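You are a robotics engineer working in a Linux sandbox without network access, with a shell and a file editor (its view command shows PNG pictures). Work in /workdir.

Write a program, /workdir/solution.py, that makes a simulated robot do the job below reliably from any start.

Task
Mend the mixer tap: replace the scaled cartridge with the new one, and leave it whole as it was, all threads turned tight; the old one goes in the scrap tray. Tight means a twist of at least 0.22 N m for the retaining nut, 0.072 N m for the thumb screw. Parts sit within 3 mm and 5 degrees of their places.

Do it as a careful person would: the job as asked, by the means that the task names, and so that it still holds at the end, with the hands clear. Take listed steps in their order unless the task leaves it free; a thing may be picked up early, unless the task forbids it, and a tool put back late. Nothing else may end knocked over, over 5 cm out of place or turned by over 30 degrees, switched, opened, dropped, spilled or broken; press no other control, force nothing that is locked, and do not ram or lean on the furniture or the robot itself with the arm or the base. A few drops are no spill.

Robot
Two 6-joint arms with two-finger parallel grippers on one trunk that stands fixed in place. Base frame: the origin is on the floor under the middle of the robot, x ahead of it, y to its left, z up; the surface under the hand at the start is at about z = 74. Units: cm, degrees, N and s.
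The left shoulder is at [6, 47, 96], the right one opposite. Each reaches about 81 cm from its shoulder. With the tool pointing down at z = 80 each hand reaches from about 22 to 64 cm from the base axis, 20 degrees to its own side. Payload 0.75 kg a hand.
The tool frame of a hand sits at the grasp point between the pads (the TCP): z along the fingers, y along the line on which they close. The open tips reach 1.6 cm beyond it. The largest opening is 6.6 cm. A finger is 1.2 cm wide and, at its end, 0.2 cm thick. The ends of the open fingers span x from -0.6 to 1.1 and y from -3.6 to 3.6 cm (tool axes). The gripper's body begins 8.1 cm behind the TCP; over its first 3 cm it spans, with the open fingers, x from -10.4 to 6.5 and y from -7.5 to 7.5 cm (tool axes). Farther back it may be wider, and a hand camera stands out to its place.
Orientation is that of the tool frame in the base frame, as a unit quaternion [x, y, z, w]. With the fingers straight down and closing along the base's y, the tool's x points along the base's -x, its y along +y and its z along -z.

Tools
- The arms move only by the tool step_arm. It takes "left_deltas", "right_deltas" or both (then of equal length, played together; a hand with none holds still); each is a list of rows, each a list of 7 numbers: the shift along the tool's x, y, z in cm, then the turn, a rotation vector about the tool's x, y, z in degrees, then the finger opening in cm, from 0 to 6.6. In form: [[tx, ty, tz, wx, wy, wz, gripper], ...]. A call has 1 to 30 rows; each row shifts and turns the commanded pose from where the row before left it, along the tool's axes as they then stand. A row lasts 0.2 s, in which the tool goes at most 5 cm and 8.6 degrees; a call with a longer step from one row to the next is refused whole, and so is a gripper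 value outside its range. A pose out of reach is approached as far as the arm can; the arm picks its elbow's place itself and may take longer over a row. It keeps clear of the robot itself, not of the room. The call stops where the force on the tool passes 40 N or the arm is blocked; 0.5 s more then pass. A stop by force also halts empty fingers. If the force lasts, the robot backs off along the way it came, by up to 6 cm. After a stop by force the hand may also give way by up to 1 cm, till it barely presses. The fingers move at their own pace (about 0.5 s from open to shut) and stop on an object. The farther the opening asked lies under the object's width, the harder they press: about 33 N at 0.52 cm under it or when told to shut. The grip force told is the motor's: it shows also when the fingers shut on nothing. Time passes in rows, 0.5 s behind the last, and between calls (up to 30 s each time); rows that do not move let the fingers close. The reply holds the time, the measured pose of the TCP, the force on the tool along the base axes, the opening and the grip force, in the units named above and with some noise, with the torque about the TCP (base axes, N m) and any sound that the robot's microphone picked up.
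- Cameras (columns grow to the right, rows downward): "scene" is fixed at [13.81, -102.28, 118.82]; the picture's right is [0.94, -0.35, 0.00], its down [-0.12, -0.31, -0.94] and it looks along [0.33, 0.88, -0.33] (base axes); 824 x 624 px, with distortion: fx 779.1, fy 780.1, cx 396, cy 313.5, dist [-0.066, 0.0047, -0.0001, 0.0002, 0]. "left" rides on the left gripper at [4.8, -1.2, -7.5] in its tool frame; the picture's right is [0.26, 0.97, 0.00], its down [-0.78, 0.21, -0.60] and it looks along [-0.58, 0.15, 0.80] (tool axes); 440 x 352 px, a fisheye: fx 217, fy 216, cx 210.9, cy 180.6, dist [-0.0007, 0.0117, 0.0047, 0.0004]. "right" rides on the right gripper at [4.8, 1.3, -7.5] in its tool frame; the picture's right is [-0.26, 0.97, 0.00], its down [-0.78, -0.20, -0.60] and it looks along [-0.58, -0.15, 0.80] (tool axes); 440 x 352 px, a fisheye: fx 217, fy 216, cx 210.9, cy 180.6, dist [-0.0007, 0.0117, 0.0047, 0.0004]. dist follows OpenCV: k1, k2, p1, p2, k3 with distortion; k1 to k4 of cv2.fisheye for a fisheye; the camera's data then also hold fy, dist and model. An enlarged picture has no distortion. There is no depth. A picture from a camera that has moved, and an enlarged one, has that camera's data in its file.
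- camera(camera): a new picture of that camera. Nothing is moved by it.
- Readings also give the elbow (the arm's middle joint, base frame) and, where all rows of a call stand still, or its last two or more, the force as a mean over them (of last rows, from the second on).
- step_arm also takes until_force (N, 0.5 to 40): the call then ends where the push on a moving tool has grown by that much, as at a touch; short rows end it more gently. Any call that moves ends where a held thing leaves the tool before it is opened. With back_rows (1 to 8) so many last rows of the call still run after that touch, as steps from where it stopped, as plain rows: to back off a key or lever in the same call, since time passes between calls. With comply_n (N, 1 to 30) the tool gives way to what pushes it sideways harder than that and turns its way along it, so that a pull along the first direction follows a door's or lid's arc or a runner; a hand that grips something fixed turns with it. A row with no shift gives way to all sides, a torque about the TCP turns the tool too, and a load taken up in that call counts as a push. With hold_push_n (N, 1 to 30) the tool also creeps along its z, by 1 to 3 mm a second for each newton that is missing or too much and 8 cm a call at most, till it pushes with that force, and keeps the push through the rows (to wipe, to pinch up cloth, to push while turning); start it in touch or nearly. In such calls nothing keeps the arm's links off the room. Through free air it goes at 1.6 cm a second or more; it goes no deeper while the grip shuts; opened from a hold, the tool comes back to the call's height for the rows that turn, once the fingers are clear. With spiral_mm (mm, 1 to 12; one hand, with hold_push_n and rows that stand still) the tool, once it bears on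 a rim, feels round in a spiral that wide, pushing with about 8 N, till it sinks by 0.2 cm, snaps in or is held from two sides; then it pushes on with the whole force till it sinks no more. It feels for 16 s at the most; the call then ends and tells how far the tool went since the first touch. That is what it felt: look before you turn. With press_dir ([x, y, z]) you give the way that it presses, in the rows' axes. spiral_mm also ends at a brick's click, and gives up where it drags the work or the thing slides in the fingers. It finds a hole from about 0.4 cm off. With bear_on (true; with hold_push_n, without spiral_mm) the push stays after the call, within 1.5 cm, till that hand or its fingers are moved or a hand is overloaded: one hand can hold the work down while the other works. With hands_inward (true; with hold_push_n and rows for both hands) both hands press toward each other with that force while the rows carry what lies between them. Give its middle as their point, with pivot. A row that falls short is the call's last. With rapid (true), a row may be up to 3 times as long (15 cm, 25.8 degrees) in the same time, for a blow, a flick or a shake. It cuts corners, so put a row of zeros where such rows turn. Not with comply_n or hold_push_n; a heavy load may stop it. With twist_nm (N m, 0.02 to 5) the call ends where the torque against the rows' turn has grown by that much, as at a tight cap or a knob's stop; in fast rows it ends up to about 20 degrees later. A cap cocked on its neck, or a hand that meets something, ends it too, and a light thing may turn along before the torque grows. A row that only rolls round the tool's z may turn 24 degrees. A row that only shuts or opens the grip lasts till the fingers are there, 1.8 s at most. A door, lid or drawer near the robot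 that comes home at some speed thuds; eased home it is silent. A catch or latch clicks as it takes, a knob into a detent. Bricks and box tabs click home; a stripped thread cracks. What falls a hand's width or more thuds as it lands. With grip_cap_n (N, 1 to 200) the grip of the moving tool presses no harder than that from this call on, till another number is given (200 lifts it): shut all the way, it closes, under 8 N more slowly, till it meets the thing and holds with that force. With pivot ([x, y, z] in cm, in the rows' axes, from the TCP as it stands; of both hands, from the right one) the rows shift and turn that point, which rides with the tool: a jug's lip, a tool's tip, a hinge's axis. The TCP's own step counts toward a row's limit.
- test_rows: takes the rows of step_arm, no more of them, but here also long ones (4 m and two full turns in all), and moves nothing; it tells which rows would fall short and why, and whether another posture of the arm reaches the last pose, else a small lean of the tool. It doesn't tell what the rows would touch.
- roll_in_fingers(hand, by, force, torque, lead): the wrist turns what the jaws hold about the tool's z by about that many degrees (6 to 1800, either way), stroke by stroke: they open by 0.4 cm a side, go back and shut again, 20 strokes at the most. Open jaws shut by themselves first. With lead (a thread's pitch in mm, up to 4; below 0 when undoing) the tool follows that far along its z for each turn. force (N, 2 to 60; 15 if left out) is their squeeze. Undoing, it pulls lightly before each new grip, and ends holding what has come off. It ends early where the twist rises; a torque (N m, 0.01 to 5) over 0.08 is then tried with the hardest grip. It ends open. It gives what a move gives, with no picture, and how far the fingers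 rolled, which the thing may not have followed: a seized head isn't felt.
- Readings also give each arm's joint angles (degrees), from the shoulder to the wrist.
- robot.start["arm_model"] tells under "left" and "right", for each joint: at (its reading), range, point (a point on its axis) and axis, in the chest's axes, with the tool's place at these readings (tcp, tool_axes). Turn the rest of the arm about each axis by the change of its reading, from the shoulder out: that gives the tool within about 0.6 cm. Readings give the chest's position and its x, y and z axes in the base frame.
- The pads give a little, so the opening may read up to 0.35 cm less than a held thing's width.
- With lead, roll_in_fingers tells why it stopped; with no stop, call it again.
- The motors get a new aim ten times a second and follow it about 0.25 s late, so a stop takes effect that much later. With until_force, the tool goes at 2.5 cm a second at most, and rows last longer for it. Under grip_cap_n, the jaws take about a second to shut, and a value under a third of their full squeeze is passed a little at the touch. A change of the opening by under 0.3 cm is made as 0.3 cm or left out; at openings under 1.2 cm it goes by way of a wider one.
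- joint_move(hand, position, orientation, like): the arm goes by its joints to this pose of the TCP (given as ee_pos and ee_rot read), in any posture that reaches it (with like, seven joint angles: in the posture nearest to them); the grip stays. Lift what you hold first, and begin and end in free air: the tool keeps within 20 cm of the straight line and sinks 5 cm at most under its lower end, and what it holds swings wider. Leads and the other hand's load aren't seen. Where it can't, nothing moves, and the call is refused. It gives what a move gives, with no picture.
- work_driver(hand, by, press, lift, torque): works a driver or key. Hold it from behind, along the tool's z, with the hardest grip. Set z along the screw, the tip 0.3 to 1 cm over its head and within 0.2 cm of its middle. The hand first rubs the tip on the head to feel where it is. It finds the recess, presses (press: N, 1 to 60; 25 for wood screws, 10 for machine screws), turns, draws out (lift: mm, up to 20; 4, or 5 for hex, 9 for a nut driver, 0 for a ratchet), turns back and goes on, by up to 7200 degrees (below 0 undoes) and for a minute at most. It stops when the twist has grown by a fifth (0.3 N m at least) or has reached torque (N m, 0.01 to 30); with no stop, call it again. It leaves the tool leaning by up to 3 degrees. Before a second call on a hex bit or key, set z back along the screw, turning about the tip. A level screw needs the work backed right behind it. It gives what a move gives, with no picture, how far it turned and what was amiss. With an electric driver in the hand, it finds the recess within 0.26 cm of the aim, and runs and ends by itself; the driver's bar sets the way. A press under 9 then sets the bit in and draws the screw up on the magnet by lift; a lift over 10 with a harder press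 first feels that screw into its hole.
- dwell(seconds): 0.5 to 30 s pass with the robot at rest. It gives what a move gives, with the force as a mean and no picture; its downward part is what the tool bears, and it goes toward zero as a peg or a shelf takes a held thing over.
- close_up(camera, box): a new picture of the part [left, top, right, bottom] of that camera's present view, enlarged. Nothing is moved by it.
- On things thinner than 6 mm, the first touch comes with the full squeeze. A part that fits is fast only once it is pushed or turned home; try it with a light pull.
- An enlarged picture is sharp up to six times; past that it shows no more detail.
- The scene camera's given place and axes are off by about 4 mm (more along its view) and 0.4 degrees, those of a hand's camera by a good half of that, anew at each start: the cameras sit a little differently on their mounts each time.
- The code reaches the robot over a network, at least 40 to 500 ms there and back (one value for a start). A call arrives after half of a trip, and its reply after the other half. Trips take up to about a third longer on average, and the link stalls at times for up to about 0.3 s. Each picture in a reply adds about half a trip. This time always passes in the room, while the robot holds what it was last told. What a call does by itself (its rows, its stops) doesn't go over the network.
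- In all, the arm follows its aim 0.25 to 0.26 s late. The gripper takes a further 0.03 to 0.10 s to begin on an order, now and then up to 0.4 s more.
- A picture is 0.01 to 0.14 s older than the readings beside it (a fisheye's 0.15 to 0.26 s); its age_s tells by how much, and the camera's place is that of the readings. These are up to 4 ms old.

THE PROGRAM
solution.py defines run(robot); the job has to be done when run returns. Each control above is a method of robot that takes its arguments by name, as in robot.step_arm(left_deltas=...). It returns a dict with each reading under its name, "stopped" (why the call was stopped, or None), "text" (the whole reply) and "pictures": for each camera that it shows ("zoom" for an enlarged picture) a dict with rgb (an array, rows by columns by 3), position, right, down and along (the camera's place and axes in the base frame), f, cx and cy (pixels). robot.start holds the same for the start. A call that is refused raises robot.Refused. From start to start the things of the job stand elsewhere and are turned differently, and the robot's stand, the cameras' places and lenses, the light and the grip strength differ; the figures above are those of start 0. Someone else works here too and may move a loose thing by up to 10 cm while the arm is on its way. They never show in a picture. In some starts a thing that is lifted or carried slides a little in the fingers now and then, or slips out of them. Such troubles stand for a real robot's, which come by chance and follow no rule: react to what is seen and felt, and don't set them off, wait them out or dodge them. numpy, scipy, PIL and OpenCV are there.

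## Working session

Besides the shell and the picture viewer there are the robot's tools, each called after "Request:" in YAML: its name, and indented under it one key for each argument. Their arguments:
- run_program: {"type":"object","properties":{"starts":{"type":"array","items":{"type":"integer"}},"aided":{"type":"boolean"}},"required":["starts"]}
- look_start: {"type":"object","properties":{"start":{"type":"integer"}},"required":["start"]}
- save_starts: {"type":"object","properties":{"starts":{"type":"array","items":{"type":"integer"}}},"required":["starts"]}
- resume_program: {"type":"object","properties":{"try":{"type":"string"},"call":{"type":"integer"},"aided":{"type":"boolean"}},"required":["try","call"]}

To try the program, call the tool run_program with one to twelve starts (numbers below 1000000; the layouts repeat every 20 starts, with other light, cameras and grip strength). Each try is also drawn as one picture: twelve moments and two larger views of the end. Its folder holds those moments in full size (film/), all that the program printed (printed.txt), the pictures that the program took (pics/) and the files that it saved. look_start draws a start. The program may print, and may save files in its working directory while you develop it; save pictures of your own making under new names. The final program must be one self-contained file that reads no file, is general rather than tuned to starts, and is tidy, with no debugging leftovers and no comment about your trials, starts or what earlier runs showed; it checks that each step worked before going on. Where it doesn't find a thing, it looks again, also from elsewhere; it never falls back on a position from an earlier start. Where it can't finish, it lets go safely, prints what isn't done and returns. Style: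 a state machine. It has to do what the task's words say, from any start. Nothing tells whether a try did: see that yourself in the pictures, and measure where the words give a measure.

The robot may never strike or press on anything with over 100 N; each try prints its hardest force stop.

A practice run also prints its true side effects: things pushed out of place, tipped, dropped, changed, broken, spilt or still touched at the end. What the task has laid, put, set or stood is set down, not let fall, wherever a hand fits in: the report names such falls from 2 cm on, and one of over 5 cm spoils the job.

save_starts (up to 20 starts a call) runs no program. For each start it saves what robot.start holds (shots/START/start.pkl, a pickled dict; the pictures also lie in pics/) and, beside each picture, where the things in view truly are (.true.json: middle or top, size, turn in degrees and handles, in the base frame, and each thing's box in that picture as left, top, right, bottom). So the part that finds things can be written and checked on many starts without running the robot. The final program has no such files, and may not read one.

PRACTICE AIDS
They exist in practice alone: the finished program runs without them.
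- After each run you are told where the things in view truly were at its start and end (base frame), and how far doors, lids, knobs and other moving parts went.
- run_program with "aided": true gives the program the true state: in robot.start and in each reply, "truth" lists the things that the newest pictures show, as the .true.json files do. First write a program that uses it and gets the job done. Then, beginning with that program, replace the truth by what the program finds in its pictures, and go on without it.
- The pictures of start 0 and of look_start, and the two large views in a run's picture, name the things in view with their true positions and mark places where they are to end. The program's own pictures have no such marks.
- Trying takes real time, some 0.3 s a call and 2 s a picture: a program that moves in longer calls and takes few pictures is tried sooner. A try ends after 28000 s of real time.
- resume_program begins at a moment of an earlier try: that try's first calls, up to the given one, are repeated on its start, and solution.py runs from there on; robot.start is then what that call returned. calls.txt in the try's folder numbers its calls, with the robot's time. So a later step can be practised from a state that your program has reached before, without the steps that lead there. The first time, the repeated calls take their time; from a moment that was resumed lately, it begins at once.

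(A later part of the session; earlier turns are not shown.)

```bash
cd /workdir/dev; cat tail.py build.py off.py; ls /workdir/runs | tail -12; ls /workdir/runs/016_start0 | head -30; wc /workdir/runs/016_start0/*.txt
```

```text
# ---- dev instrumentation
import traceback, functools
L = None
def say(*a): print(f'[{L.n} {L.t:.0f}s]', *a, file=L.out, flush=True)
_fits = []
_Fit0 = Fit.__init__
def _Fit1(s, *a): _Fit0(s, *a); _fits.append(s)
Fit.__init__ = _Fit1
_fit0 = Sight.fit
def _fit1(s, arm, view, name, *a):
    _fits.clear(); r = _fit0(s, arm, view, name, *a)
    f = _fits[-1] if len(_fits) > 1 and _fits[-1].share > _fits[0].share + .03 else _fits[0]
    say('   fit', name, 'OK' if r else 'FAIL', 'n', f.count, 'share', *['%.2f' % g.share for g in _fits], 'sur %.1f' % f.surprise, f.twist)
    if not hasattr(view, 'tag'):
        view.tag = f'{L.n:03d}_{name}'; view.fits = {}
    if name not in view.fits or view.fits[name].share <= f.share: view.fits[name] = f
    cv2.imwrite(view.tag + '.jpg', overlay(view, view.fits.values(), 1), [1, 85])
    return r
Sight.fit = _fit1
_pic0 = Arm.picture
def _pic1(s, *a):
    v = _pic0(s, *a)
    open(f'{L.n:03d}.pkl', 'wb').write(dumps(dict(view=v, belief=s.belief, width=s.width, side=s.side, things=set(J.cell.sight.things), truth=L.truth)))
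    return v
Arm.picture = _pic1
def _view_get(s): return {k: v for k, v in s.__dict__.items() if k not in ('log', 'light', 'fits', 'tag')}
View.__getstate__ = _view_get
NAMES = dict(old='scaled cartridge', new='new cartridge', nut='retaining nut', dome='dome shroud', lever='mixer lever', screw='thumb screw', cover='screw cover')
def status(a):
    return f'p{a.pose[:3, 3]} F{a.force} Tz {a.torque[2]} q6 {a.joints[5]:.1f} w {a.width} {a.squeeze} {a.stopped or ""} ' + ' '.join(l for l in a.text.split('\n') if 'heard' in l)
def trace(cls, name, after=None, before=False):
    f = getattr(cls, name)
    @functools.wraps(f)
    def g(s, *a, **k):
        short = [x.side if isinstance(x, Arm) else round(x, 2) if isinstance(x, float) else x for x in a if not isinstance(x, (np.ndarray, View, list))]
        if before: say(name, *short)
        r = f(s, *a, **k)
        if after: say(' ', name, *short, '->', *after(s, a, r))
        return r
    setattr(cls, name, g)
for n in ('approach', 'mount', 'set_down', 'unscrew', 'screw_in', 'tighten', 'hunt', 'find_tap', 'calibrate'): trace(Cell, n, before=True)
trace(Arm, 'settle', lambda s, a, r: [s.miss(a[0], a[1] if len(a) > 1 else 0)])
trace(Arm, 'creep', lambda s, a, r: [r, status(s)])
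trace(Arm, 'roll', lambda s, a, r: [status(s)])
trace(Cell, 'close_on', lambda s, a, r: [status(a[0])])
trace(Cell, 'lift', lambda s, a, r: [to_twist(s.belief.local[a[1]] @ DOWN)[:3], s.belief.local[a[1]][:3, 2]])
_look0 = Sight.look
def _look1(s, arm, *names, **k):
    r = _look0(s, arm, *names, **k); n = names[0]; t = L.fresh.get(NAMES.get(n))
    if t: P = s.belief.pose(n); say('   truth', n, t['centre'], t['foot_top_z'], 'yaw', t['yaw'], 'tilt', t['tilt'], '| belief', P[:3, 3], 'yaw %.0f tilt %.1f' % (heading(P), np.degrees(np.arccos(min(1, P[2, 2])))))
    return r
Sight.look = _look1
def drive(job, state):
    try:
        while state:
            say('== STATE', state.__name__, job.cell.stack)
            open(f'state_{L.n:03d}_{state.__name__}.bin', 'wb').write(dumps((L.n, L.truth, job, state.__name__)))
            state = state()
    except Exception as e:
        say('EXC', traceback.format_exc()); print('EXC at', L.n, repr(e))
    print('end', L.n, job.cell.stack)
def begin(robot):
    global L, J
    L = Link(robot); L.out = open('log.txt', 'w')
    if STATE:
        L.n, tr, J, name = loads(open(STATE, 'rb').read(), L); L.truth = {**tr, **L.truth}; return getattr(J, name)
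    J = Job(L); return J.survey
def run(robot):
    state = begin(robot); drive(J, state)
import sys,glob,base64,os,re
# usage: build.py [tail.py [state.pkl]]
src=''.join(open(f).read() for f in sorted(glob.glob('/workdir/dev/src/*.py')))
open('/workdir/dev/core.py','w').write(src)
if len(sys.argv)>1:
    st=os.path.abspath(sys.argv[2]) if len(sys.argv)>2 else ''
    src+='\nSTATE='+repr(st)+'\n'+open('/workdir/dev/devlib.py').read()+'\n'+open(sys.argv[1]).read()
open('/workdir/solution.py','w').write(src.rstrip('\n')+'\n')
compile(src,'solution.py','exec')
import glob,os
STATE=''
exec(open('/workdir/dev/core.py').read()); exec(open('/workdir/dev/devlib.py').read())
def load(p):
    f=[x for x in glob.glob('/workdir/runs/'+p) if x.endswith('.pkl')]; assert len(f)==1,(p,f)
    return loads(open(f[0],'rb').read())
def grid(ims,cols,out='/tmp/m.jpg',size=None):
    if size: ims=[cv2.resize(i,(size,int(size*i.shape[0]/i.shape[1])),interpolation=cv2.INTER_AREA) for i in ims]
    h=max(i.shape[0] for i in ims); w=max(i.shape[1] for i in ims); rows=-(-len(ims)//cols)
    M=np.zeros((rows*h,cols*w,3),np.uint8)
    for k,i in enumerate(ims): M[k//cols*h:k//cols*h+i.shape[0],k%cols*w:k%cols*w+i.shape[1]]=i
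    cv2.imwrite(out,M)
def rect(view,pose,z,half,n=560,c=(0,0),step=.5):
    """top view of plane z of a frame (pose in camera frame)"""
    u=(np.arange(n)+.5)/n*2*half-half; X,Y=np.meshgrid(u+c[0],-u+c[1]); P=np.stack([X,Y,X*0+z],-1)
    im=np.ascontiguousarray(view.sample(view.project(apply(pose,P)),view.rgb)[:,:,::-1])
    im=(255*(im/255)**.7).astype(np.uint8)
    for g in np.arange(-12,12,step):
        for h in np.arange(-12,12,step):
            a,b=(g-c[0]+half)/2/half*n,(half-h+c[1])/2/half*n
            if 0<a<n and 0<b<n: cv2.circle(im,(int(a),int(b)),2 if g==0 or h==0 else 1,(0,255,0) if g%1==0 and h%1==0 else (255,0,255),-1)
    return im
def adjust(make,p0,items,free,iters=6,show=True,extra=None):
    """items: (view, pose in cam, cov, blockers)"""
    p=dict(p0); poses=[it[1] for it in items]; fits=[]
    for it in range(iters):
        n=len(free); H=np.diag([1/.15**2]*n); g=-H@np.array([p[k]-p0[k] for k in free]); fits=[]
        for v,M,C,bl in items:
            f=Fit(v,make(**p),M,C,bl); fits.append(f)
            if f.share<.3: continue
            pose=M@from_twist(f.twist); eye=invert(pose)[:3,3]; rows=make(**p).edges(eye); at,normal,tint,motion=f.trace()
            allp=v.project(apply(pose,rows[:,:3])); idx=np.array([np.argmin(np.abs(allp-a).sum(1)) for a in at])
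            steps=np.arange(-3,3.1,.25); look=v.edginess(at[:,None]+normal[:,None]*steps[:,None],normal[:,None],tint,1.0,True)
            k=look.argmax(1); r=steps[k]; w=np.tanh(np.maximum(look.max(1),0)/.03)*(k>0)*(k<len(steps)-1)/(1+r**2)*min(1,100/len(at))
            J=[]
            for key in free:
                r2=make(**{**p,key:p[key]+1e-4}).edges(eye)
                J.append(((v.project(apply(pose,r2[idx,:3]))-at)*normal).sum(1)/1e-4 if len(r2)==len(rows) else 0*r)
            J=np.array(J).T; A=np.einsum('ni,nij->nj',normal,motion); S=np.linalg.inv(f.prior)
            Haa=A.T*w@A+S; Hap=A.T*w@J; ga=A.T@(w*r)-S@f.twist
            H+=J.T*w@J-Hap.T@np.linalg.solve(Haa,Hap); g+=J.T@(w*r)-Hap.T@np.linalg.solve(Haa,ga)
        d=np.linalg.solve(H,g)
        for k,x in zip(free,d): p[k]+=x*1.3
    print({k:(round(float(p[k]),3),round(float(s),3)) for k,s in zip(free,np.sqrt(np.diag(np.linalg.inv(H))))})
    for f in fits: print('  n',f.count,'share %.2f'%f.share,f.count and 'sur %.1f'%f.surprise,f.twist)
    return p,[overlay(it[0],[f],1) for it,f in zip(items,fits)]
006_start0
007_start0
008_start0
009_start0
010_start0
011_start0
012_start0
013_start0
014_start0
015_start0
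016_start0
016_start4
000_tray.jpg
003.pkl
003_plate.jpg
005.pkl
005_tap.jpg
006.pkl
006_cover.jpg
008.pkl
008_tap.jpg
009.pkl
009_cover.jpg
012.pkl
012_tap.jpg
013.pkl
013_cover.jpg
015.pkl
015_tap.jpg
016.pkl
016_cover.jpg
018.pkl
018_scrap.jpg
021.pkl
021_tray.jpg
022.pkl
022_new.jpg
024.pkl
024_holder.jpg
026.pkl
026_holder.jpg
028.pkl
  380  1520  7834 /workdir/runs/016_start0/calls.txt
  380  8356 55542 /workdir/runs/016_start0/calls_log.txt
  320  5294 27564 /workdir/runs/016_start0/log.txt
    2    11    63 /workdir/runs/016_start0/printed.txt
 1082 15181 91003 total
```

```bash
cd /workdir/runs/016_start0; cat /workdir/dev/devlib.py; cut -c1-190 log.txt | sed -n 28,320p
```

```text
import pickle, base64, zlib, io, sys, time, copy
np.set_printoptions(precision=2, suppress=True, linewidth=200)
class Link:
    """counts calls and logs them"""
    def __init__(s, robot, n=0):
        s.robot, s.n, s.start, s.Refused, s.t = robot, n, robot.start, robot.Refused, 0
        s.truth = {}; s.last = {}; s.logf = open('calls_log.txt', 'w'); s.pic=None
        s.note(robot.start)
    def note(s, r):
        s.fresh = {t['name']: t for t in r.get('truth', []) or []}; s.truth.update(s.fresh)
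        s.last.update({k: v for k, v in r.items() if k != 'pictures'})
        s.t = r.get('time_s', s.t)
        if r.get('pictures'): s.pic=list(r['pictures'].values())[0]
    def __getattr__(s, name):
        if name.startswith('__'): raise AttributeError(name)
        def f(**k):
            s.n += 1
            r = getattr(s.robot, name)(**k); s.note(r)
            kk = {a: (len(b), np.round(np.sum(b, 0)[:6], 2).tolist(), b[-1][6]) if a.endswith('deltas') else b for a, b in k.items()}
            h = 'left' if 'left_deltas' in k or k.get('hand') == 'left' else 'right'
            extra = [l for l in r['text'].split('\n') if not l.startswith(('left_', 'right_', 'time_s', 'chest', 'right j', 'left j', 'truth'))] if name not in ('camera', 'close_up') else ''
            print(s.n, s.t, name, kk, '->', *[r.get(h + x) for x in ('_ee_pos', '_force', '_ft_torque', '_width', '_grasp_force') if h + x in r], extra or '', file=s.logf, flush=True)
            return r
        return f
class _P(pickle.Pickler):
    def persistent_id(s, o):
        if isinstance(o, Link): return 'link'
        if isinstance(o, type) and globals().get(o.__name__) is o: return 'cls:' + o.__name__
def dumps(o):
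    b = io.BytesIO(); _P(b).dump(o); return zlib.compress(b.getvalue())
def loads(b, link=None):
    class U(pickle.Unpickler):
        def persistent_load(s, i): return link if i == 'link' else globals()[i[4:]]
    return U(io.BytesIO(zlib.decompress(b))).load()
def _view_get(s): return {k: v for k, v in s.__dict__.items() if k not in ('log', 'light')}
def _view_set(s, d): s.__dict__.update(d); s.light = s.rgb.astype(np.float32) + 12
View.__getstate__, View.__setstate__ = _view_get, _view_set
def overlay(view, fits, k=2):
    im = cv2.resize(view.rgb[:, :, ::-1], None, fx=k, fy=k, interpolation=cv2.INTER_CUBIC)
    def dot(u, c, r=14):
        if np.abs(u).max() < 3000: cv2.circle(im, tuple(((u + .5) * k * 16 - 8).astype(int).tolist()), r, c, -1, cv2.LINE_AA, 4)
    for f in fits:
        if not f.count: continue
        at = f.trace()[0]
        for i, u in enumerate(at): dot(u, (0, 255, 0) if len(f.good) == len(at) and f.good[i] else (255, 0, 255) if len(f.good) == len(at) else (255, 255, 0), 14)
    return im
[8 29s]    fit right OK n 56 share 0.93 sur 0.6 [ 0.01  0.01 -0.    0.01  0.05 -0.02]
[8 29s]    fit lever OK n 119 share 0.67 sur 2.2 [-0.04 -0.03  0.17  0.17 -0.19 -0.08]
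[9 29s]    fit cover OK n 69 share 0.96 sur 1.5 [ 0.01  0.02 -0.05  0.13 -0.46  0.  ]
[9 29s]    fit lever OK n 119 share 0.65 sur 2.4 [ 0.04  0.01  0.01  0.09  0.42 -0.13]
[9 29s]    truth cover [40.1, -12.6, 92.2] [91.5, 92.9] yaw -146.0 tilt 0 | belief [ 40.91 -12.56  91.47] yaw -146 tilt 0.1
[12 42s]    fit tap OK n 164 share 0.99 sur 1.1 [-0.03  0.03  0.14 -0.06 -0.01 -0.01]
[12 42s]    fit cover OK n 51 share 0.90 sur 1.1 [-0.03  0.01 -0.04 -0.1  -0.07 -0.  ]
[12 42s]    fit right OK n 56 share 1.00 sur 0.4 [ 0.    0.    0.    0.01  0.07 -0.03]
[12 42s]    fit lever OK n 119 share 0.72 sur 1.5 [ 0.01 -0.03  0.01  0.03  0.11  0.13]
[13 42s]    fit cover OK n 51 share 0.92 sur 1.1 [-0.01  0.02  0.03 -0.29 -0.1  -0.  ]
[13 42s]    fit lever OK n 119 share 0.65 sur 3.0 [ 0.01  0.01  0.09 -0.52  0.21  0.28]
[13 42s]    truth cover [40.1, -12.6, 92.2] [91.5, 92.9] yaw -146.0 tilt 0 | belief [ 40.94 -12.55  91.46] yaw -146 tilt 0.1
[15 48s]    fit tap OK n 150 share 0.99 sur 1.7 [ 0.01  0.04  0.2  -0.12 -0.12 -0.03]
[15 48s]    fit cover OK n 51 share 0.96 sur 1.2 [-0.01  0.03 -0.03 -0.09  0.07 -0.  ]
[15 48s]    fit right OK n 56 share 0.98 sur 0.4 [-0.    0.    0.01 -0.01  0.1  -0.03]
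[15 48s]    fit lever OK n 119 share 0.75 sur 1.3 [ 0.   -0.03 -0.02  0.2   0.03 -0.01]
[16 48s]    fit cover OK n 51 share 0.90 sur 1.1 [ 0.    0.02  0.03 -0.15  0.24 -0.  ]
[16 48s]    fit lever OK n 119 share 0.74 sur 1.6 [ 0.01 -0.03 -0.01  0.09 -0.11 -0.01]
[16 48s]    truth cover [40.1, -12.6, 92.2] [91.5, 92.9] yaw -146.0 tilt 0 | belief [ 40.92 -12.6   91.45] yaw -146 tilt 0.1
[16 48s] == STATE survey_trays ['old', 'nut', 'dome', 'lever', 'screw', 'cover']
[16 48s] hunt left scrap 22 102.0
[18 52s]    fit scrap OK n 73 share 1.00 sur 0.8 [-0.1   0.24  1.02  0.16 -1.64 -0.14]
[18 52s]    fit scrap FAIL n 76 share 0.42 0.43 sur 0.8 [-0.07 -0.51  0.71  1.18 -1.54  0.06]
[18 52s]    fit scrap FAIL n 73 share 0.48 1.00 sur 6.5 [-4.96 -0.63  1.1  -0.42 -1.02  9.87]
[19 59s] hunt right tray 20 98
[21 63s]    fit tray OK n 142 share 0.96 sur 1.2 [-0.04 -0.01 -0.63  0.04  0.18  5.17]
[21 63s]    fit tray OK n 111 share 0.68 0.68 sur 1.9 [ 0.28  0.55 -0.51  0.55  3.44 -4.91]
[21 63s]    fit tray FAIL n 154 share 0.40 0.40 sur 1.5 [-0.03 -0.13 -0.25 -0.49  4.13 -2.27]
[22 63s]    fit new OK n 238 share 0.70 0.70 sur 2.6 [-0.78  1.26  0.08 -0.11  0.24 -0.98]
[22 63s]    fit new OK n 239 share 0.87 0.86 sur 0.7 [-0.07 -0.08  0.06  0.23  0.07 -0.57]
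[22 63s]    fit new OK n 238 share 0.70 0.69 sur 4.4 [-0.02  2.57  0.1  -0.12  0.27 -1.01]
[22 63s]    fit holder FAIL n 0 share 0.00 0.00 sur 0.9 [0.45 0.26 0.02 0.1  0.03 0.  ]
[22 63s]    fit holder FAIL n 38 share 0.42 0.42 sur 0.9 [ 0.09 -0.55 -0.    0.01  0.01 -0.  ]
[22 63s]    fit holder FAIL n 0 share 0.00 0.00 sur 0.0 [-0.18  0.58 -0.01  0.01 -0.11 -2.21]
[22 63s] hunt right holder 22 90
[24 81s]    fit holder FAIL n 40 share 0.45 0.41 sur 0.7 [-0.06 -0.42  0.   -0.   -0.   -0.  ]
[24 81s]    fit holder FAIL n 0 share 0.00 0.00 sur 0.0 [ 0.31 -0.5   0.04 -0.05 -0.17  0.24]
[24 81s]    fit holder FAIL n 0 share 0.00 0.00 sur 0.0 [0.53 0.04 0.02 0.03 0.1  1.82]
[26 88s]    fit holder FAIL n 0 share 0.00 0.00 sur 0.0 [ 0.53  0.78  0.08  0.07 -0.01  0.74]
[26 88s]    fit holder OK n 72 share 0.68 0.68 sur 0.2 [ 0.01  0.12 -0.01  0.01 -0.    0.  ]
[26 88s]    fit holder FAIL n 0 share 0.00 0.00 sur 0.0 [ 0.27 -0.48  0.01 -0.01 -0.12 -0.34]
[26 88s] == STATE take_off ['old', 'nut', 'dome', 'lever', 'screw', 'cover']
[26 88s] approach right cover -56.57
[28 97s]    fit tap OK n 155 share 0.99 sur 1.8 [ 0.02 -0.05  0.22 -0.14  0.02 -0.03]
[28 97s]    fit cover OK n 51 share 0.94 sur 1.2 [ 0.02 -0.02 -0.03  0.21  0.02  0.  ]
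[28 97s]    fit lever OK n 120 share 0.62 sur 3.0 [ 0.05  0.02  0.06 -0.17  0.36  0.1 ]
[29 97s]    fit cover OK n 51 share 0.88 sur 1.2 [-0.01 -0.02  0.02  0.22 -0.27 -0.  ]
[29 97s]    truth cover [40.1, -12.6, 92.2] [91.5, 92.9] yaw -146.0 tilt 0 | belief [ 40.97 -12.61  91.44] yaw -147 tilt 0.1
[31 102s]   settle 1.6 0.07 -> [ 0.03 -0.04  0.04  0.03  0.11  0.19]
[32 103s]   close_on right cover -> p[ 40.94 -12.66  93.28] F[-4.5 -4.6 -1. ] Tz 0.0 q6 104.5 w 2.21 33.5  heard: pop
[36 108s]   creep 0.5 15 -> True p[ 40.95 -12.64  93.89] F[ 5.4  4.1 -2. ] Tz -0.01 q6 104.5 w 2.21 32.7  
[38 110s]    fit cover OK n 47 share 0.79 0.81 sur 3.3 [-0.01  0.14 -0.02  1.39  0.15 -0.23]
[38 110s]    truth cover [40.1, -12.7, 94.8] [94.1, 95.6] yaw -146.0 tilt 1 | belief [ 41.   -12.64  94.08] yaw -147 tilt 1.2
[38 110s]   lift right cover 1.9 -> [-0.09  0.01  1.83] [ 0.02 -0.   -1.  ]
[38 110s] == STATE put_aside ['old', 'nut', 'dome', 'lever', 'screw']
[38 110s] set_down right cover
[40 117s]    fit cover OK n 47 share 0.75 0.81 sur 0.5 [ 0.01  0.05 -0.05  1.36 -0.38 -0.06]
[40 117s]    truth cover [42.7, -40.2, 77.6] [76.8, 78.4] yaw -180.0 tilt 3 | belief [ 43.72 -40.15  76.75] yaw 180 tilt 0.8
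[41 119s]   settle 1.83 0.25 -> [-0.07 -0.06 -0.07 -0.08  0.07  0.11]
[46 125s]   creep -1.8 3 -> False p[ 43.23 -40.85  76.17] F[-6.6 -0.3  5.1] Tz -0.04 q6 100.1 w 2.21 32.2  
[49 128s]    fit cover OK n 69 share 0.74 0.73 sur 2.1 [ 0.    0.   -0.18 -0.18 -0.03 -0.01]
[49 128s]    truth cover [42.2, -40.9, 75.1] [74.4, 75.8] yaw -180.0 tilt 0 | belief [ 43.19 -40.94  74.39] yaw 180 tilt 0.0
[49 128s] == STATE take_off ['old', 'nut', 'dome', 'lever', 'screw']
[49 128s] approach right screw -109.46
[51 134s]    fit tap OK n 138 share 0.99 sur 1.4 [-0.03 -0.02  0.19  0.04  0.02  0.  ]
[51 134s]    fit screw OK n 53 share 0.81 sur 0.7 [ 0.03 -0.    0.01  0.03  0.01 -0.  ]
[51 134s]    fit lever OK n 116 share 0.77 sur 2.1 [ 0.02  0.    0.   -0.34  0.23  0.19]
[52 134s]    fit screw OK n 53 share 0.60 sur 2.0 [-0.04 -0.01  0.13  0.01 -0.26 -0.  ]
[52 134s]    truth screw [40.0, -12.6, 91.5] [90.5, 92.4] yaw -146.0 tilt 0 | belief [ 41.   -12.57  91.52] yaw -147 tilt 0.1
[56 141s]   settle 1.6 0.07 -> [ 0.06  0.01  0.05 -0.08  0.25  0.42]
[57 143s]   close_on right screw -> p[ 41.02 -12.52  93.34] F[-1.2  0.5 -1.7] Tz 0.02 q6 157.9 w 1.39 33.2  
[57 143s] unscrew right screw
[58 146s]   roll -319.94 -> p[ 41.06 -12.56  93.44] F[-0.9 -0.9 -0.7] Tz -0.01 q6 -161.6 w 1.39 32.9  
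[60 151s]   roll 323.85 -> p[ 41.06 -12.6   93.54] F[ 0.   0.5 -1.4] Tz 0.01 q6 161.0 w 2.59 0.0  
[62 154s]   settle 1.6 0.07 3 -> [-0.07  0.01  0.07 -0.06  0.06  0.83]
[63 155s]   close_on right screw 200 -> p[ 40.96 -12.64  93.35] F[3.  3.6 0.7] Tz 0.0 q6 161.9 w 1.39 32.6  
[64 159s]   roll -323.9 -> p[ 40.95 -12.64  93.42] F[8.4 8.  2.3] Tz -0.07 q6 -161.9 w 1.39 33.0  
[66 163s]   roll 324.14 -> p[ 40.86 -12.7   93.35] F[ 0.7  0.3 -1.9] Tz -0.04 q6 161.5 w 2.59 0.1  
[67 164s]   settle 1.6 0.07 3 -> [ 0.03 -0.05 -0.1  -0.16  0.41  0.25]
[68 166s]   close_on right screw 200 -> p[ 40.99 -12.56  93.6 ] F[-3.2 -3.1  1.2] Tz 0.0 q6 161.8 w 1.39 32.6  
[69 169s]   roll -323.83 -> p[ 41.02 -12.59  93.67] F[-6.  -6.6  0. ] Tz 0.01 q6 -161.5 w 1.39 33.0  
[71 174s]   roll 323.81 -> p[ 41.08 -12.4   93.57] F[-0.6  0.1  0.5] Tz 0.01 q6 161.5 w 2.59 0.0  
[72 175s]   settle 1.6 0.07 3 -> [-0.01 -0.06  0.13  0.13  0.19  0.42]
[73 176s]   close_on right screw 200 -> p[ 40.95 -12.65  93.35] F[ 7.4  7.2 -0.9] Tz -0.01 q6 162.2 w 1.42 33.1  
[74 180s]   roll -324.15 -> p[ 40.94 -12.61  93.46] F[ 2.3  2.1 -0.9] Tz 0.04 q6 -161.8 w 1.42 33.3  
[76 185s]   roll 324.09 -> p[ 40.95 -12.77  93.5 ] F[ 3.8  5.2 -0.1] Tz -0.03 q6 161.7 w 2.52 0.0  
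[77 186s]   settle 1.6 0.07 3 -> [ 0.01  0.02 -0.02 -0.16  0.41  0.16]
[78 187s]   close_on right screw 200 -> p[ 41.   -12.56  93.64] F[-5.4 -6.6  0. ] Tz -0.02 q6 162.1 w 1.42 32.8  
[79 191s]   roll -324.07 -> p[ 41.01 -12.54  93.68] F[-5.9 -5.7 -0.1] Tz 0.03 q6 -161.7 w 1.42 33.3  
[81 196s]   roll 323.99 -> p[ 41.   -12.45  93.67] F[-2.6 -4.   0.1] Tz -0.01 q6 162.0 w 2.52 0.0  
[82 197s]   settle 1.6 0.07 3 -> [ 0.03  0.02  0.06 -0.09  0.31  0.  ]
[83 198s]   close_on right screw 200 -> p[ 41.01 -12.57  93.64] F[ 3.3  3.6 -0.6] Tz 0.0 q6 161.9 w 1.42 33.4  
[84 202s]   roll -323.89 -> p[ 40.95 -12.64  93.6 ] F[6.7 6.  0.2] Tz 0.04 q6 -161.6 w 1.42 32.8  
[88 206s]   creep 0.5 6 -> True p[ 40.89 -12.69  94.11] F[ 3.7  2.6 -2.6] Tz 0.0 q6 -161.9 w 1.42 32.9  
[90 208s]    fit screw OK n 37 share 0.76 0.76 sur 1.3 [ 0.03  0.02  0.09 -0.1   0.17  0.02]
[90 208s]    truth screw [39.9, -12.8, 94.3] [93.4, 95.3] yaw -11.0 tilt 0 | belief [ 40.92 -12.69  94.47] yaw -146 tilt 0.4
[90 208s]   lift right screw 2.0 -> [0.03 0.01 1.67] [ 0. -0. -1.]
[90 208s] == STATE put_aside ['old', 'nut', 'dome', 'lever']
[90 208s] mount right screw holder 1.2 -90 0.0
[93 222s]    fit holder OK n 66 share 0.91 sur 1.4 [-0.24  0.02  0.12  0.06 -0.01 -0.04]
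[95 225s]    fit screw OK n 37 share 0.62 0.62 sur 0.6 [-0.    0.01  0.02 -0.09  0.06 -0.  ]
[95 225s]    truth screw [55.2, -39.2, 77.3] [76.4, 78.3] yaw 50.0 tilt 0 | belief [ 56.39 -39.04  77.51] yaw -85 tilt 0.2
[103 235s]   settle 2.67 0.04 -> [ 0.02  0.07 -0.05  0.04 -0.26 -0.1 ]
[110 243s]   creep -1.42 5 2.67 -> True p[ 56.45 -39.23  77.49] F[-7.4 -1.6  3.1] Tz 0.0 q6 102.5 w 1.42 32.5  
[113 247s]   creep -0.73 5 -> False p[ 56.76 -39.21  77.49] F[-8.3 -1.4  4.5] Tz -0.04 q6 102.5 w 1.42 33.2  
[118 252s]   settle 2.67 0.04 -> [-0.03  0.01 -0.08 -0.24  0.26  0.18]
[121 256s]   creep -0.36 5 2.67 -> True p[ 56.57 -39.27  77.48] F[-10.1  -2.    2.8] Tz 0.02 q6 102.2 w 1.42 33.5  
[124 260s]   creep -0.72 5 -> False p[ 56.69 -39.25  77.48] F[-10.1  -1.4   4.9] Tz 0.03 q6 102.0 w 1.42 33.1  
[128 264s]   settle 2.67 0.04 -> [ 0.02 -0.03 -0.02  0.26  0.13 -0.07]
[132 269s]   creep -0.29 5 2.67 -> True p[ 56.63 -39.21  77.48] F[-1.2 -0.7  1.4] Tz -0.07 q6 102.0 w 1.42 32.8  
[135 273s]   creep -0.72 5 -> False p[ 56.67 -39.21  77.46] F[-8.1 -0.3  3.5] Tz -0.04 q6 102.1 w 1.42 33.4  
[139 277s]   settle 2.67 0.04 -> [ 0.04 -0.02 -0.01 -0.07  0.12  0.02]
[142 281s]   creep -0.27 5 2.67 -> True p[ 56.36 -39.18  77.49] F[-9.4 -1.5  3.5] Tz 0.04 q6 102.6 w 1.42 33.2  
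[145 284s]   creep -0.73 5 -> False p[ 56.52 -39.15  77.44] F[-8.2 -1.3  4.8] Tz 0.04 q6 102.6 w 1.42 33.3  
[148 288s]    fit screw OK n 53 share 0.60 0.62 sur 0.4 [-0.02 -0.   -0.   -0.14 -0.02 -0.  ]
[148 288s]    truth screw [55.4, -39.2, 75.6] [74.7, 76.6] yaw 49.0 tilt 0 | belief [ 56.54 -39.1   75.79] yaw -86 tilt 0.1
[148 288s] == STATE take_off ['old', 'nut', 'dome', 'lever']
[148 288s] approach right lever -55.9
[150 293s]    fit tap OK n 150 share 0.99 sur 1.7 [ 0.01 -0.03  0.21 -0.09  0.02  0.01]
[150 293s]    fit lever OK n 136 share 0.61 sur 2.1 [ 0.04 -0.01  0.08  0.19  0.12 -0.09]
[151 293s]    fit lever OK n 136 share 0.60 sur 1.7 [ 0.02 -0.02  0.08  0.2   0.07 -0.08]
[151 293s]    truth lever [38.2, -9.8, 90.6] [88.9, 92.2] yaw -147.0 tilt 2 | belief [ 41.07 -12.53  89.22] yaw -146 tilt 0.2
[154 300s]   settle 1.6 0.07 -> [-0.02 -0.05  0.09  0.65  0.18  0.03]
[155 302s]   close_on right lever -> p[ 41.08 -12.55  91.15] F[2.9 1.9 0. ] Tz -0.01 q6 104.3 w 4.01 33.3  
[160 308s]   creep 0.5 15 -> True p[ 41.04 -12.57  91.9 ] F[ 6.8  7.3 -3.9] Tz 0.01 q6 104.2 w 4.01 32.9  
[162 310s]    fit lever OK n 135 share 0.63 0.61 sur 2.2 [ 0.    0.03 -0.13  0.33  0.24 -0.18]
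[162 310s]    truth lever [37.9, -10.0, 94.0] [92.4, 95.7] yaw -147.0 tilt 2 | belief [ 40.76 -12.73  92.61] yaw -146 tilt 0.6
[162 310s]   lift right lever 2.8 -> [0.   0.01 1.98] [ 0.01 -0.01 -1.  ]
[162 310s] == STATE put_aside ['old', 'nut', 'dome']
[162 310s] set_down right lever
[164 318s]    fit lever OK n 135 share 0.65 0.68 sur 2.3 [-0.01  0.02  0.07  0.44  0.15 -0.14]
[164 318s]    truth lever [43.0, -50.3, 77.8] [76.3, 79.3] yaw 178.0 tilt 1 | belief [ 44.14 -53.65  76.41] yaw 179 tilt 1.3
[166 321s]   settle 1.98 0.25 -> [-0.06 -0.01  0.11  0.2   0.37 -0.14]
[171 327s]   creep -1.8 3 -> False p[ 44.12 -54.37  76.4 ] F[-6.   1.4  2.7] Tz 0.01 q6 82.4 w 4.01 33.3  
[174 330s]    fit lever OK n 135 share 0.81 0.77 sur 1.6 [ 0.05  0.05 -0.1  -0.12 -0.   -0.39]
[174 330s]    truth lever [43.0, -51.0, 75.9] [74.4, 77.3] yaw 179.0 tilt 0 | belief [ 44.04 -54.4   74.39] yaw 179 tilt 0.0
[174 330s] == STATE take_off ['old', 'nut', 'dome']
[174 330s] approach right dome -55.93
[176 336s]    fit tap OK n 140 share 1.00 sur 2.0 [ 0.   -0.03  0.22 -0.16 -0.04 -0.  ]
[176 336s]    fit dome OK n 150 share 0.88 sur 3.2 [-0.01 -0.09  0.21  0.45 -0.08  0.  ]
[177 336s]    fit dome OK n 151 share 0.85 sur 2.5 [-0.01 -0.05  0.16  0.38 -0.09  0.  ]
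[177 336s]    truth dome [40.0, -12.6, 87.8] [86.4, 89.1] yaw -146.0 tilt 0 | belief [ 41.07 -12.54  86.45] yaw -146 tilt 0.2
[180 343s]   settle 1.6 0.07 -> [-0.02 -0.06  0.11  0.36 -0.06 -0.35]
[181 344s]   close_on right dome -> p[ 41.06 -12.56  88.25] F[ 3.6  3.2 -0.6] Tz -0.07 q6 104.2 w 5.09 33.2  
[185 349s]   creep 0.5 15 -> True p[ 40.92 -12.53  88.85] F[ 5.2  4.3 -2.5] Tz -0.01 q6 104.3 w 5.09 33.4  
[187 352s]    fit dome OK n 138 share 0.79 0.78 sur 1.0 [-0.02 -0.    0.02  0.13  0.16  0.01]
[187 352s]    truth dome [39.9, -12.7, 91.1] [89.7, 92.5] yaw -146.0 tilt 1 | belief [ 40.88 -12.57  89.77] yaw -146 tilt 0.6
[187 352s]   lift right dome 2.7 -> [-0.    0.02  1.8 ] [ 0.01 -0.   -1.  ]
[187 352s] == STATE put_aside ['old', 'nut']
[187 352s] set_down right dome
[189 359s]    fit dome OK n 139 share 0.77 0.78 sur 0.7 [-0.    0.02 -0.01  0.15 -0.03 -0.01]
[189 359s]    truth dome [51.7, -47.4, 77.7] [76.3, 79.1] yaw 179.0 tilt 2 | belief [ 52.94 -47.31  76.54] yaw 179 tilt 1.2
[190 362s]   settle 1.8 0.25 -> [ 0.09  0.08 -0.13 -0.01  0.03 -0.31]
[194 366s]   creep -1.8 3 -> False p[ 52.87 -47.84  76.37] F[-4.3  0.7  2.9] Tz -0.01 q6 92.7 w 5.09 33.3  
[197 370s]    fit dome OK n 152 share 0.61 0.62 sur 1.8 [-0.01 -0.02  0.13  0.25  0.04 -0.  ]
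[197 370s]    truth dome [51.6, -47.9, 75.7] [74.4, 77.1] yaw 179.0 tilt 0 | belief [ 52.86 -47.83  74.41] yaw 180 tilt 0.0
[197 370s] == STATE take_off ['old', 'nut']
[197 370s] approach right nut -109.52
[199 376s]    fit tap OK n 154 share 0.99 sur 1.9 [ 0.02  0.01  0.17 -0.09 -0.21 -0.03]
[199 376s]    fit nut OK n 77 share 0.86 sur 2.9 [-0.08 -0.04  0.2   0.05 -0.14 -0.  ]
[200 376s]    fit nut OK n 77 share 0.88 sur 3.1 [-0.08 -0.03  0.21  0.1  -0.   -0.  ]
[200 376s]    truth nut [40.0, -12.6, 87.3] [86.5, 88.1] yaw -146.0 tilt 0 | belief [ 41.12 -12.52  86.55] yaw -146 tilt 0.1
[205 385s]   settle 1.6 0.07 -> [ 0.07  0.01 -0.01  0.12  0.06  0.28]
[206 387s]   close_on right nut -> p[ 41.13 -12.42  88.5 ] F[ 3.5  4.7 -1.8] Tz -0.01 q6 158.0 w 4.63 33.2  
[206 387s] unscrew right nut
[207 390s]   roll -320.03 -> p[ 41.21 -12.51  88.65] F[2.6 2.9 0. ] Tz -0.05 q6 -161.1 w 4.63 32.7  
[209 395s]   roll 323.61 -> p[ 41.33 -12.36  88.99] F[ 0.9  0.2 -2.3] Tz 0.0 q6 161.7 w 5.71 0.1  
[212 399s]   settle 1.6 0.07 3 -> [ 0.02 -0.04  0.26  0.19 -0.48  0.17]
[213 400s]   close_on right nut 200 -> p[ 41.11 -12.51  88.3 ] F[ 4.7  2.3 -1.8] Tz -0.02 q6 162.0 w 4.58 33.2  
[214 404s]   roll -323.97 -> p[ 41.19 -12.56  88.46] F[5.2 5.  0.1] Tz -0.04 q6 -161.5 w 4.58 33.0  
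[216 409s]   roll 323.84 -> p[ 41.24 -12.43  88.58] F[ 2.3  0.3 -2.7] Tz 0.01 q6 161.3 w 5.69 0.0  
[217 410s]   settle 1.6 0.07 3 -> [-0.07  0.02  0.08 -0.07  0.05  0.42]
[218 412s]   close_on right nut 200 -> p[ 41.06 -12.6   88.6 ] F[10.   9.   0.3] Tz 0.05 q6 161.5 w 4.58 33.4  
[219 415s]   roll -323.53 -> p[ 41.08 -12.58  88.72] F[ 2.2  1.1 -0.6] Tz 0.0 q6 -161.3 w 4.56 31.9  
[221 420s]   roll 323.72 -> p[ 40.92 -12.57  88.75] F[ 0.2  0.8 -2.6] Tz -0.03 q6 161.3 w 5.66 0.1  
[222 421s]   settle 1.6 0.07 3 -> [ 0.06  0.01 -0.11 -0.    0.38  0.73]
[223 423s]   close_on right nut 200 -> p[ 41.14 -12.48  88.97] F[-3.3 -4.5  1.1] Tz -0.06 q6 161.9 w 4.66 32.5  
[224 426s]   roll -323.91 -> p[ 41.21 -12.56  89.02] F[-4.6 -3.3  0.4] Tz -0.01 q6 -161.6 w 4.66 33.0  
[226 431s]   roll 323.7 -> p[ 41.27 -12.47  89.05] F[-3.6 -3.  -0.4] Tz -0.01 q6 161.0 w 5.76 0.1  
[227 433s]   settle 1.6 0.07 3 -> [0.01 0.06 0.07 0.2  0.25 0.42]
[228 434s]   close_on right nut 200 -> p[ 41.13 -12.55  88.88] F[3.8 4.7 0.2] Tz 0.03 q6 161.4 w 4.58 33.0  
[229 438s]   roll -323.45 -> p[ 41.13 -12.59  88.9 ] F[6.8 5.3 0. ] Tz 0.02 q6 -161.3 w 4.58 33.4  
[233 443s]   creep 0.5 6 -> True p[ 41.03 -12.67  89.61] F[ 8.6  8.3 -1.5] Tz 0.0 q6 -161.7 w 4.58 33.0  
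[235 445s]    fit nut OK n 97 share 0.73 0.74 sur 1.1 [-0.03  0.03 -0.01  0.13  0.04 -0.03]
[235 445s]    truth nut [39.8, -12.8, 90.8] [90.0, 91.6] yaw 27.0 tilt 0 | belief [ 41.   -12.67  90.11] yaw -146 tilt 0.2
[235 445s]   lift right nut 2.4 -> [0.02 0.01 1.82] [ 0. -0. -1.]
[235 445s] == STATE put_aside ['old']
[235 445s] set_down right nut
[238 460s]    fit nut OK n 97 share 0.86 0.85 sur 0.4 [-0.01  0.01  0.01 -0.01  0.02 -0.01]
[238 460s]    truth nut [48.5, -38.8, 77.2] [76.4, 78.0] yaw 86.0 tilt 1 | belief [ 49.65 -38.68  76.59] yaw -86 tilt 1.1
[239 462s]   settle 1.82 0.25 -> [ 0.16  0.04 -0.22 -0.07  0.34 -0.26]
[244 468s]   creep -1.8 3 -> False p[ 49.53 -38.95  76.33] F[-6.8 -1.6  4. ] Tz 0.06 q6 104.1 w 4.58 32.2  
[247 471s]    fit nut OK n 97 share 0.85 0.85 sur 2.4 [-0.02 -0.01  0.17  0.08  0.01 -0.01]
[247 471s]    truth nut [48.4, -39.0, 75.2] [74.4, 75.9] yaw 87.0 tilt 0 | belief [ 49.55 -38.96  74.41] yaw -85 tilt 0.0
[247 471s] == STATE take_off ['old']
[247 471s] approach right old -56.05
[249 477s]    fit tap OK n 166 share 0.99 sur 1.2 [ 0.03 -0.02  0.12 -0.09 -0.02 -0.  ]
[249 477s]    fit old OK n 183 share 0.83 sur 1.8 [ 0.05 -0.01 -0.05 -0.    0.18 -0.22]
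[249 477s]    fit neck OK n 95 share 0.82 sur 2.8 [-0.02 -0.07  0.21  0.06 -0.07 -0.  ]
[250 477s]    fit old OK n 183 share 0.85 sur 1.5 [ 0.02  0.01 -0.08 -0.25  0.07 -0.16]
[250 477s]    truth old [40.0, -12.6, 87.7] [84.4, 91.0] yaw -147.0 tilt 0 | belief [ 41.08 -12.55  84.39] yaw -146 tilt 0.1
[258 490s]   settle 1.6 0.07 -> [-0.02 -0.    0.13  0.51  0.29  0.29]
[259 491s]   close_on right old -> p[ 41.12 -12.59  91.01] F[2.3 1.7 0.3] Tz 0.02 q6 105.0 w 0.94 32.7  
[261 493s]   creep 0.5 15 -> True p[ 41.11 -12.52  91.51] F[ 7.6  6.8 -2.1] Tz -0.02 q6 105.2 w 0.94 33.1  
[263 496s]    fit old OK n 171 share 0.75 0.75 sur 1.4 [ 0.03  0.07 -0.06  0.25 -0.36  0.67]
[263 496s]    truth old [40.0, -12.7, 92.1] [88.8, 95.4] yaw -147.0 tilt 0 | belief [ 41.02 -12.57  88.8 ] yaw -146 tilt 0.3
[263 496s]   lift right old 4.0 -> [-0.03  0.03  6.64] [ 0.01 -0.01 -1.  ]
[263 496s] == STATE hand_over []
[263 496s] set_down right old
[265 503s]    fit old OK n 171 share 0.77 0.77 sur 0.8 [ 0.    0.02 -0.03 -0.01 -0.14  0.02]
[265 503s]    truth old [33.1, 3.2, 79.8] [76.5, 83.1] yaw -148.0 tilt 0 | belief [34.06  3.2  76.42] yaw -146 tilt 0.5
[266 506s]   settle 6.64 0.25 -> [-0.08  0.05 -0.23  0.05 -0.09 -0.11]
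[273 514s]   creep -1.8 3 -> False p[34.33  3.14 80.57] F[ -6.7 -11.6   2.9] Tz 0.02 q6 121.5 w 0.91 33.0  
[276 517s]    fit old OK n 232 share 0.79 0.79 sur 1.7 [ 0.   -0.06 -0.12 -0.02 -0.05 -0.27]
[276 517s]    truth old [33.3, 3.1, 77.3] [74.0, 80.6] yaw -148.0 tilt 0 | belief [34.27  3.23 73.99] yaw -147 tilt 0.0
[277 524s] == STATE scrap []
[279 529s]    fit tap OK n 83 share 0.81 0.78 sur 2.4 [ 2.44 -1.53  0.91 -0.25 -1.1  -1.87]
[279 529s]    fit left OK n 57 share 1.00 sur 4.0 [ 0.59 -0.14 -0.47  0.17  0.15 -0.14]
[279 529s] approach left old -57.14
[281 532s]    fit old OK n 242 share 0.74 0.75 sur 2.0 [-0.04  0.22 -0.79  0.93  0.05 -0.31]
[281 532s]    truth old [33.3, 3.1, 77.3] [74.0, 80.6] yaw -148.0 tilt 0 | belief [34.08  3.27 73.99] yaw -147 tilt 0.0
[284 538s]   settle 1.6 0.07 -> [-0.02 -0.    0.05 -0.01  0.17  0.15]
[285 539s]   close_on left old -> p[34.12  3.1  80.63] F[ 5.4 -8.6 -0.4] Tz -0.01 q6 -0.7 w 0.94 32.4  
[287 541s]    fit old OK n 179 share 0.68 0.66 sur 2.8 [-0.06  0.16  0.05  0.28  0.67 -0.  ]
[287 541s]    truth old [33.1, 3.1, 78.9] [75.6, 82.3] yaw -147.0 tilt 1 | belief [33.94  3.39 75.59] yaw -146 tilt 0.6
[287 541s]   lift left old 2 -> [0.04 0.06 6.58] [ 0.   -0.01 -1.  ]
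[289 545s]    fit scrap OK n 57 share 1.00 sur 1.3 [-0.18  0.28  0.07 -0.19 -0.52 -0.08]
[289 545s] set_down left old
[291 548s]    fit old OK n 183 share 0.84 0.85 sur 1.1 [-0.01  0.02  0.01 -0.03  0.21  0.13]
[291 548s]    truth old [42.8, 15.9, 80.1] [76.8, 83.4] yaw -131.0 tilt 1 | belief [43.3  16.15 76.77] yaw -129 tilt 0.7
[292 550s]   settle 6.58 0.25 -> [ 0.07 -0.01  0.1   0.33  0.29 -0.24]
[298 557s]   creep -1.8 3 -> False p[43.73 16.31 80.97] F[-6.   5.1  2.8] Tz 0.03 q6 -3.1 w 0.94 32.7  
[301 561s]    fit old OK n 237 share 0.86 0.86 sur 1.5 [ 0.08  0.05  0.02  0.19 -0.31  0.22]
[301 561s]    truth old [43.1, 16.0, 77.7] [74.4, 81.0] yaw -130.0 tilt 0 | belief [43.57 16.25 74.4 ] yaw -129 tilt 0.0
[302 566s] == STATE fetch []
[302 566s] approach right new 2.32
[304 571s]    fit new OK n 236 share 0.83 0.83 sur 1.0 [ 0.05  0.   -0.02  0.17  0.08  0.82]
[304 571s]    truth new [55.6, -55.7, 77.7] [74.4, 81.0] yaw -87.0 tilt 0 | belief [ 56.92 -55.61  74.4 ] yaw -87 tilt 0.0
[306 576s]   settle 1.6 0.07 -> [-0.04 -0.03 -0.01 -0.38  0.33 -0.07]
[307 577s]   close_on right new -> p[ 56.95 -55.65  81.07] F[-0.2  0.3  4.4] Tz -0.03 q6 -8.5 w 0.91 32.9  
[309 579s]    fit new OK n 176 share 0.83 0.83 sur 0.7 [-0.01  0.   -0.02  0.22  0.06  0.91]
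[309 579s]    truth new [55.1, -55.8, 78.4] [75.0, 81.7] yaw -87.0 tilt 1 | belief [ 56.42 -55.68  75.02] yaw -86 tilt 0.9
[309 579s]   lift right new 1.5 -> [-0.02 -0.02  6.69] [ 0.01  0.01 -1.  ]
[309 579s] == STATE fit []
[309 579s] mount right new tap 10.4 -55.78 0.0
[311 586s]    fit tap OK n 136 share 0.99 sur 1.7 [ 0.02 -0.01  0.16 -0.29 -0.03  0.06]
[311 586s]    fit neck OK n 116 share 0.85 sur 1.7 [-0.   -0.01  0.14 -0.   -0.05  0.  ]
[312 586s]    fit neck OK n 116 share 0.76 sur 2.2 [-0.01 -0.    0.17  0.1  -0.03 -0.  ]
[314 589s]    fit new OK n 163 share 0.22 0.74 sur 3.5 [ 0.02 -0.02 -1.07 -0.5  -0.35 -0.62]
[314 589s]    truth new [40.6, -13.0, 90.7] [87.4, 94.0] yaw -148.0 tilt 0 | belief [ 41.52 -12.9   87.35] yaw -147 tilt 0.4
[321 600s]   settle 6.69 0.04 -> [ 0.06 -0.01 -0.01  0.2   0.12 -0.23]
[328 608s]   creep -1.06 5 6.69 -> True p[ 41.06 -12.42  94.24] F[-5.1 -5.6 -1.8] Tz 0.01 q6 104.5 w 0.89 33.1  
[335 617s]   creep -1.3 5 -> False p[ 41.14 -12.32  92.13] F[-7.8 -7.5  1.8] Tz -0.04 q6 104.4 w 0.89 33.3  
[338 620s]    fit new OK n 181 share 0.86 sur 1.7 [ 0.   -0.01 -0.12 -0.31  0.11  0.16]
[338 620s]    truth new [40.1, -12.6, 87.7] [84.4, 91.0] yaw -146.0 tilt 0 | belief [ 40.94 -12.45  84.4 ] yaw -146 tilt 0.1
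[338 620s] == STATE fetch ['new']
[338 620s] approach right nut -90
[340 625s]    fit nut OK n 97 share 0.86 0.87 sur 2.9 [-0.03  0.01  0.21  0.04  0.06 -0.01]
[340 625s]    truth nut [48.4, -39.0, 75.2] [74.4, 75.9] yaw 87.0 tilt 0 | belief [ 49.56 -38.8   74.43] yaw -85 tilt 0.0
[343 631s]   settle 1.6 0.07 -> [-0.03  0.07  0.1  -0.11 -0.08 -0.23]
[344 632s]   close_on right nut -> p[ 49.66 -38.82  76.28] F[ 2.3 -0.1 -1. ] Tz 0.03 q6 105.0 w 4.58 33.3  
[346 634s]    fit nut OK n 97 share 0.86 0.87 sur 1.0 [-0.01  0.02  0.03  0.05 -0.15 -0.03]
[346 634s]    truth nut [48.5, -39.0, 76.6] [75.8, 77.4] yaw 87.0 tilt 0 | belief [ 49.72 -38.76  75.86] yaw -85 tilt 0.2
[346 634s]   lift right nut 1.5 -> [0.02 0.01 1.84] [ 0.  0. -1.]
[346 634s] == STATE fit ['new']
[346 634s] mount right nut tap 12.5 144.66 0.6
[349 647s]    fit tap OK n 141 share 1.00 sur 1.1 [-0.02  0.    0.11  0.02 -0.01 -0.  ]
[349 647s]    fit new OK n 181 share 0.86 sur 0.8 [ 0.    0.01 -0.04 -0.17 -0.05  0.03]
[349 647s]    fit neck OK n 92 share 0.87 sur 2.1 [ 0.    0.03  0.12 -0.17 -0.1  -0.  ]
[350 647s]    fit new OK n 183 share 0.89 sur 1.2 [ 0.   -0.01 -0.09  0.08 -0.07 -0.03]
[350 647s]    fit neck OK n 90 share 0.94 sur 1.8 [ 0.01  0.01  0.11 -0.11 -0.06  0.  ]
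[350 647s]    truth new [40.1, -12.6, 87.7] [84.4, 91.0] yaw -146.0 tilt 0 | belief [ 40.97 -12.46  84.38] yaw -146 tilt 0.1
[352 650s]    fit nut OK n 93 share 0.69 0.83 sur 0.7 [-0.03  0.01 -0.02  0.34  3.3  -0.  ]
[352 650s]    truth nut [38.0, -10.7, 89.9] [89.0, 90.8] yaw -36.0 tilt 3 | belief [ 38.99 -10.54  89.11] yaw 151 tilt 2.4
[361 664s]   settle 1.84 0.04 -> [-0.48 -0.09 -0.16  0.21  0.14 -0.36]
[370 675s]   creep -2.15 5 1.84 -> False p[ 40.58 -11.78  90.01] F[-16.2   7.7   5.6] Tz -0.14 q6 -97.8 w 4.56 31.6  
[378 688s]   settle 1.84 0.04 -> [ 0.32 -0.05 -0.29  0.58  0.56  0.11]
[380 690s]   creep -1.56 5 1.84 -> False p[ 41.46 -12.81  90.47] F[  5.5 -12.1  10. ] Tz -0.03 q6 -98.2 w 0.0 26.4  
[380 690s] EXC Traceback (most recent call last):
  File "solution.py", line 1425, in drive
    state = state()
  File "solution.py", line 1300, in fit
    cell.mount(arm, name, "tap", part.seat, roll, part.thread.length if part.thread else 0.15 * part.snap)
    ~~~~~~~~~~^^^^^^^^^^^^^^^^^^^^^^^^^^^^^^^^^^^^^^^^^^^^^^^^^^^^^^^^^^^^^^^^^^^^^^^^^^^^^^^^^^^^^^^^^^^^
  File "solution.py", line 1404, in g
    r = f(s, *a, **k)
  File "solution.py", line 1136, in mount
    self.check_move(arm)
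    ~~~~~~~~~~~~~~~^^^^^
  File "solution.py", line 937, in check_move
    raise Setback(f"the {name} left the fingers")
<run_path>.Setback: the nut left the fingers
```

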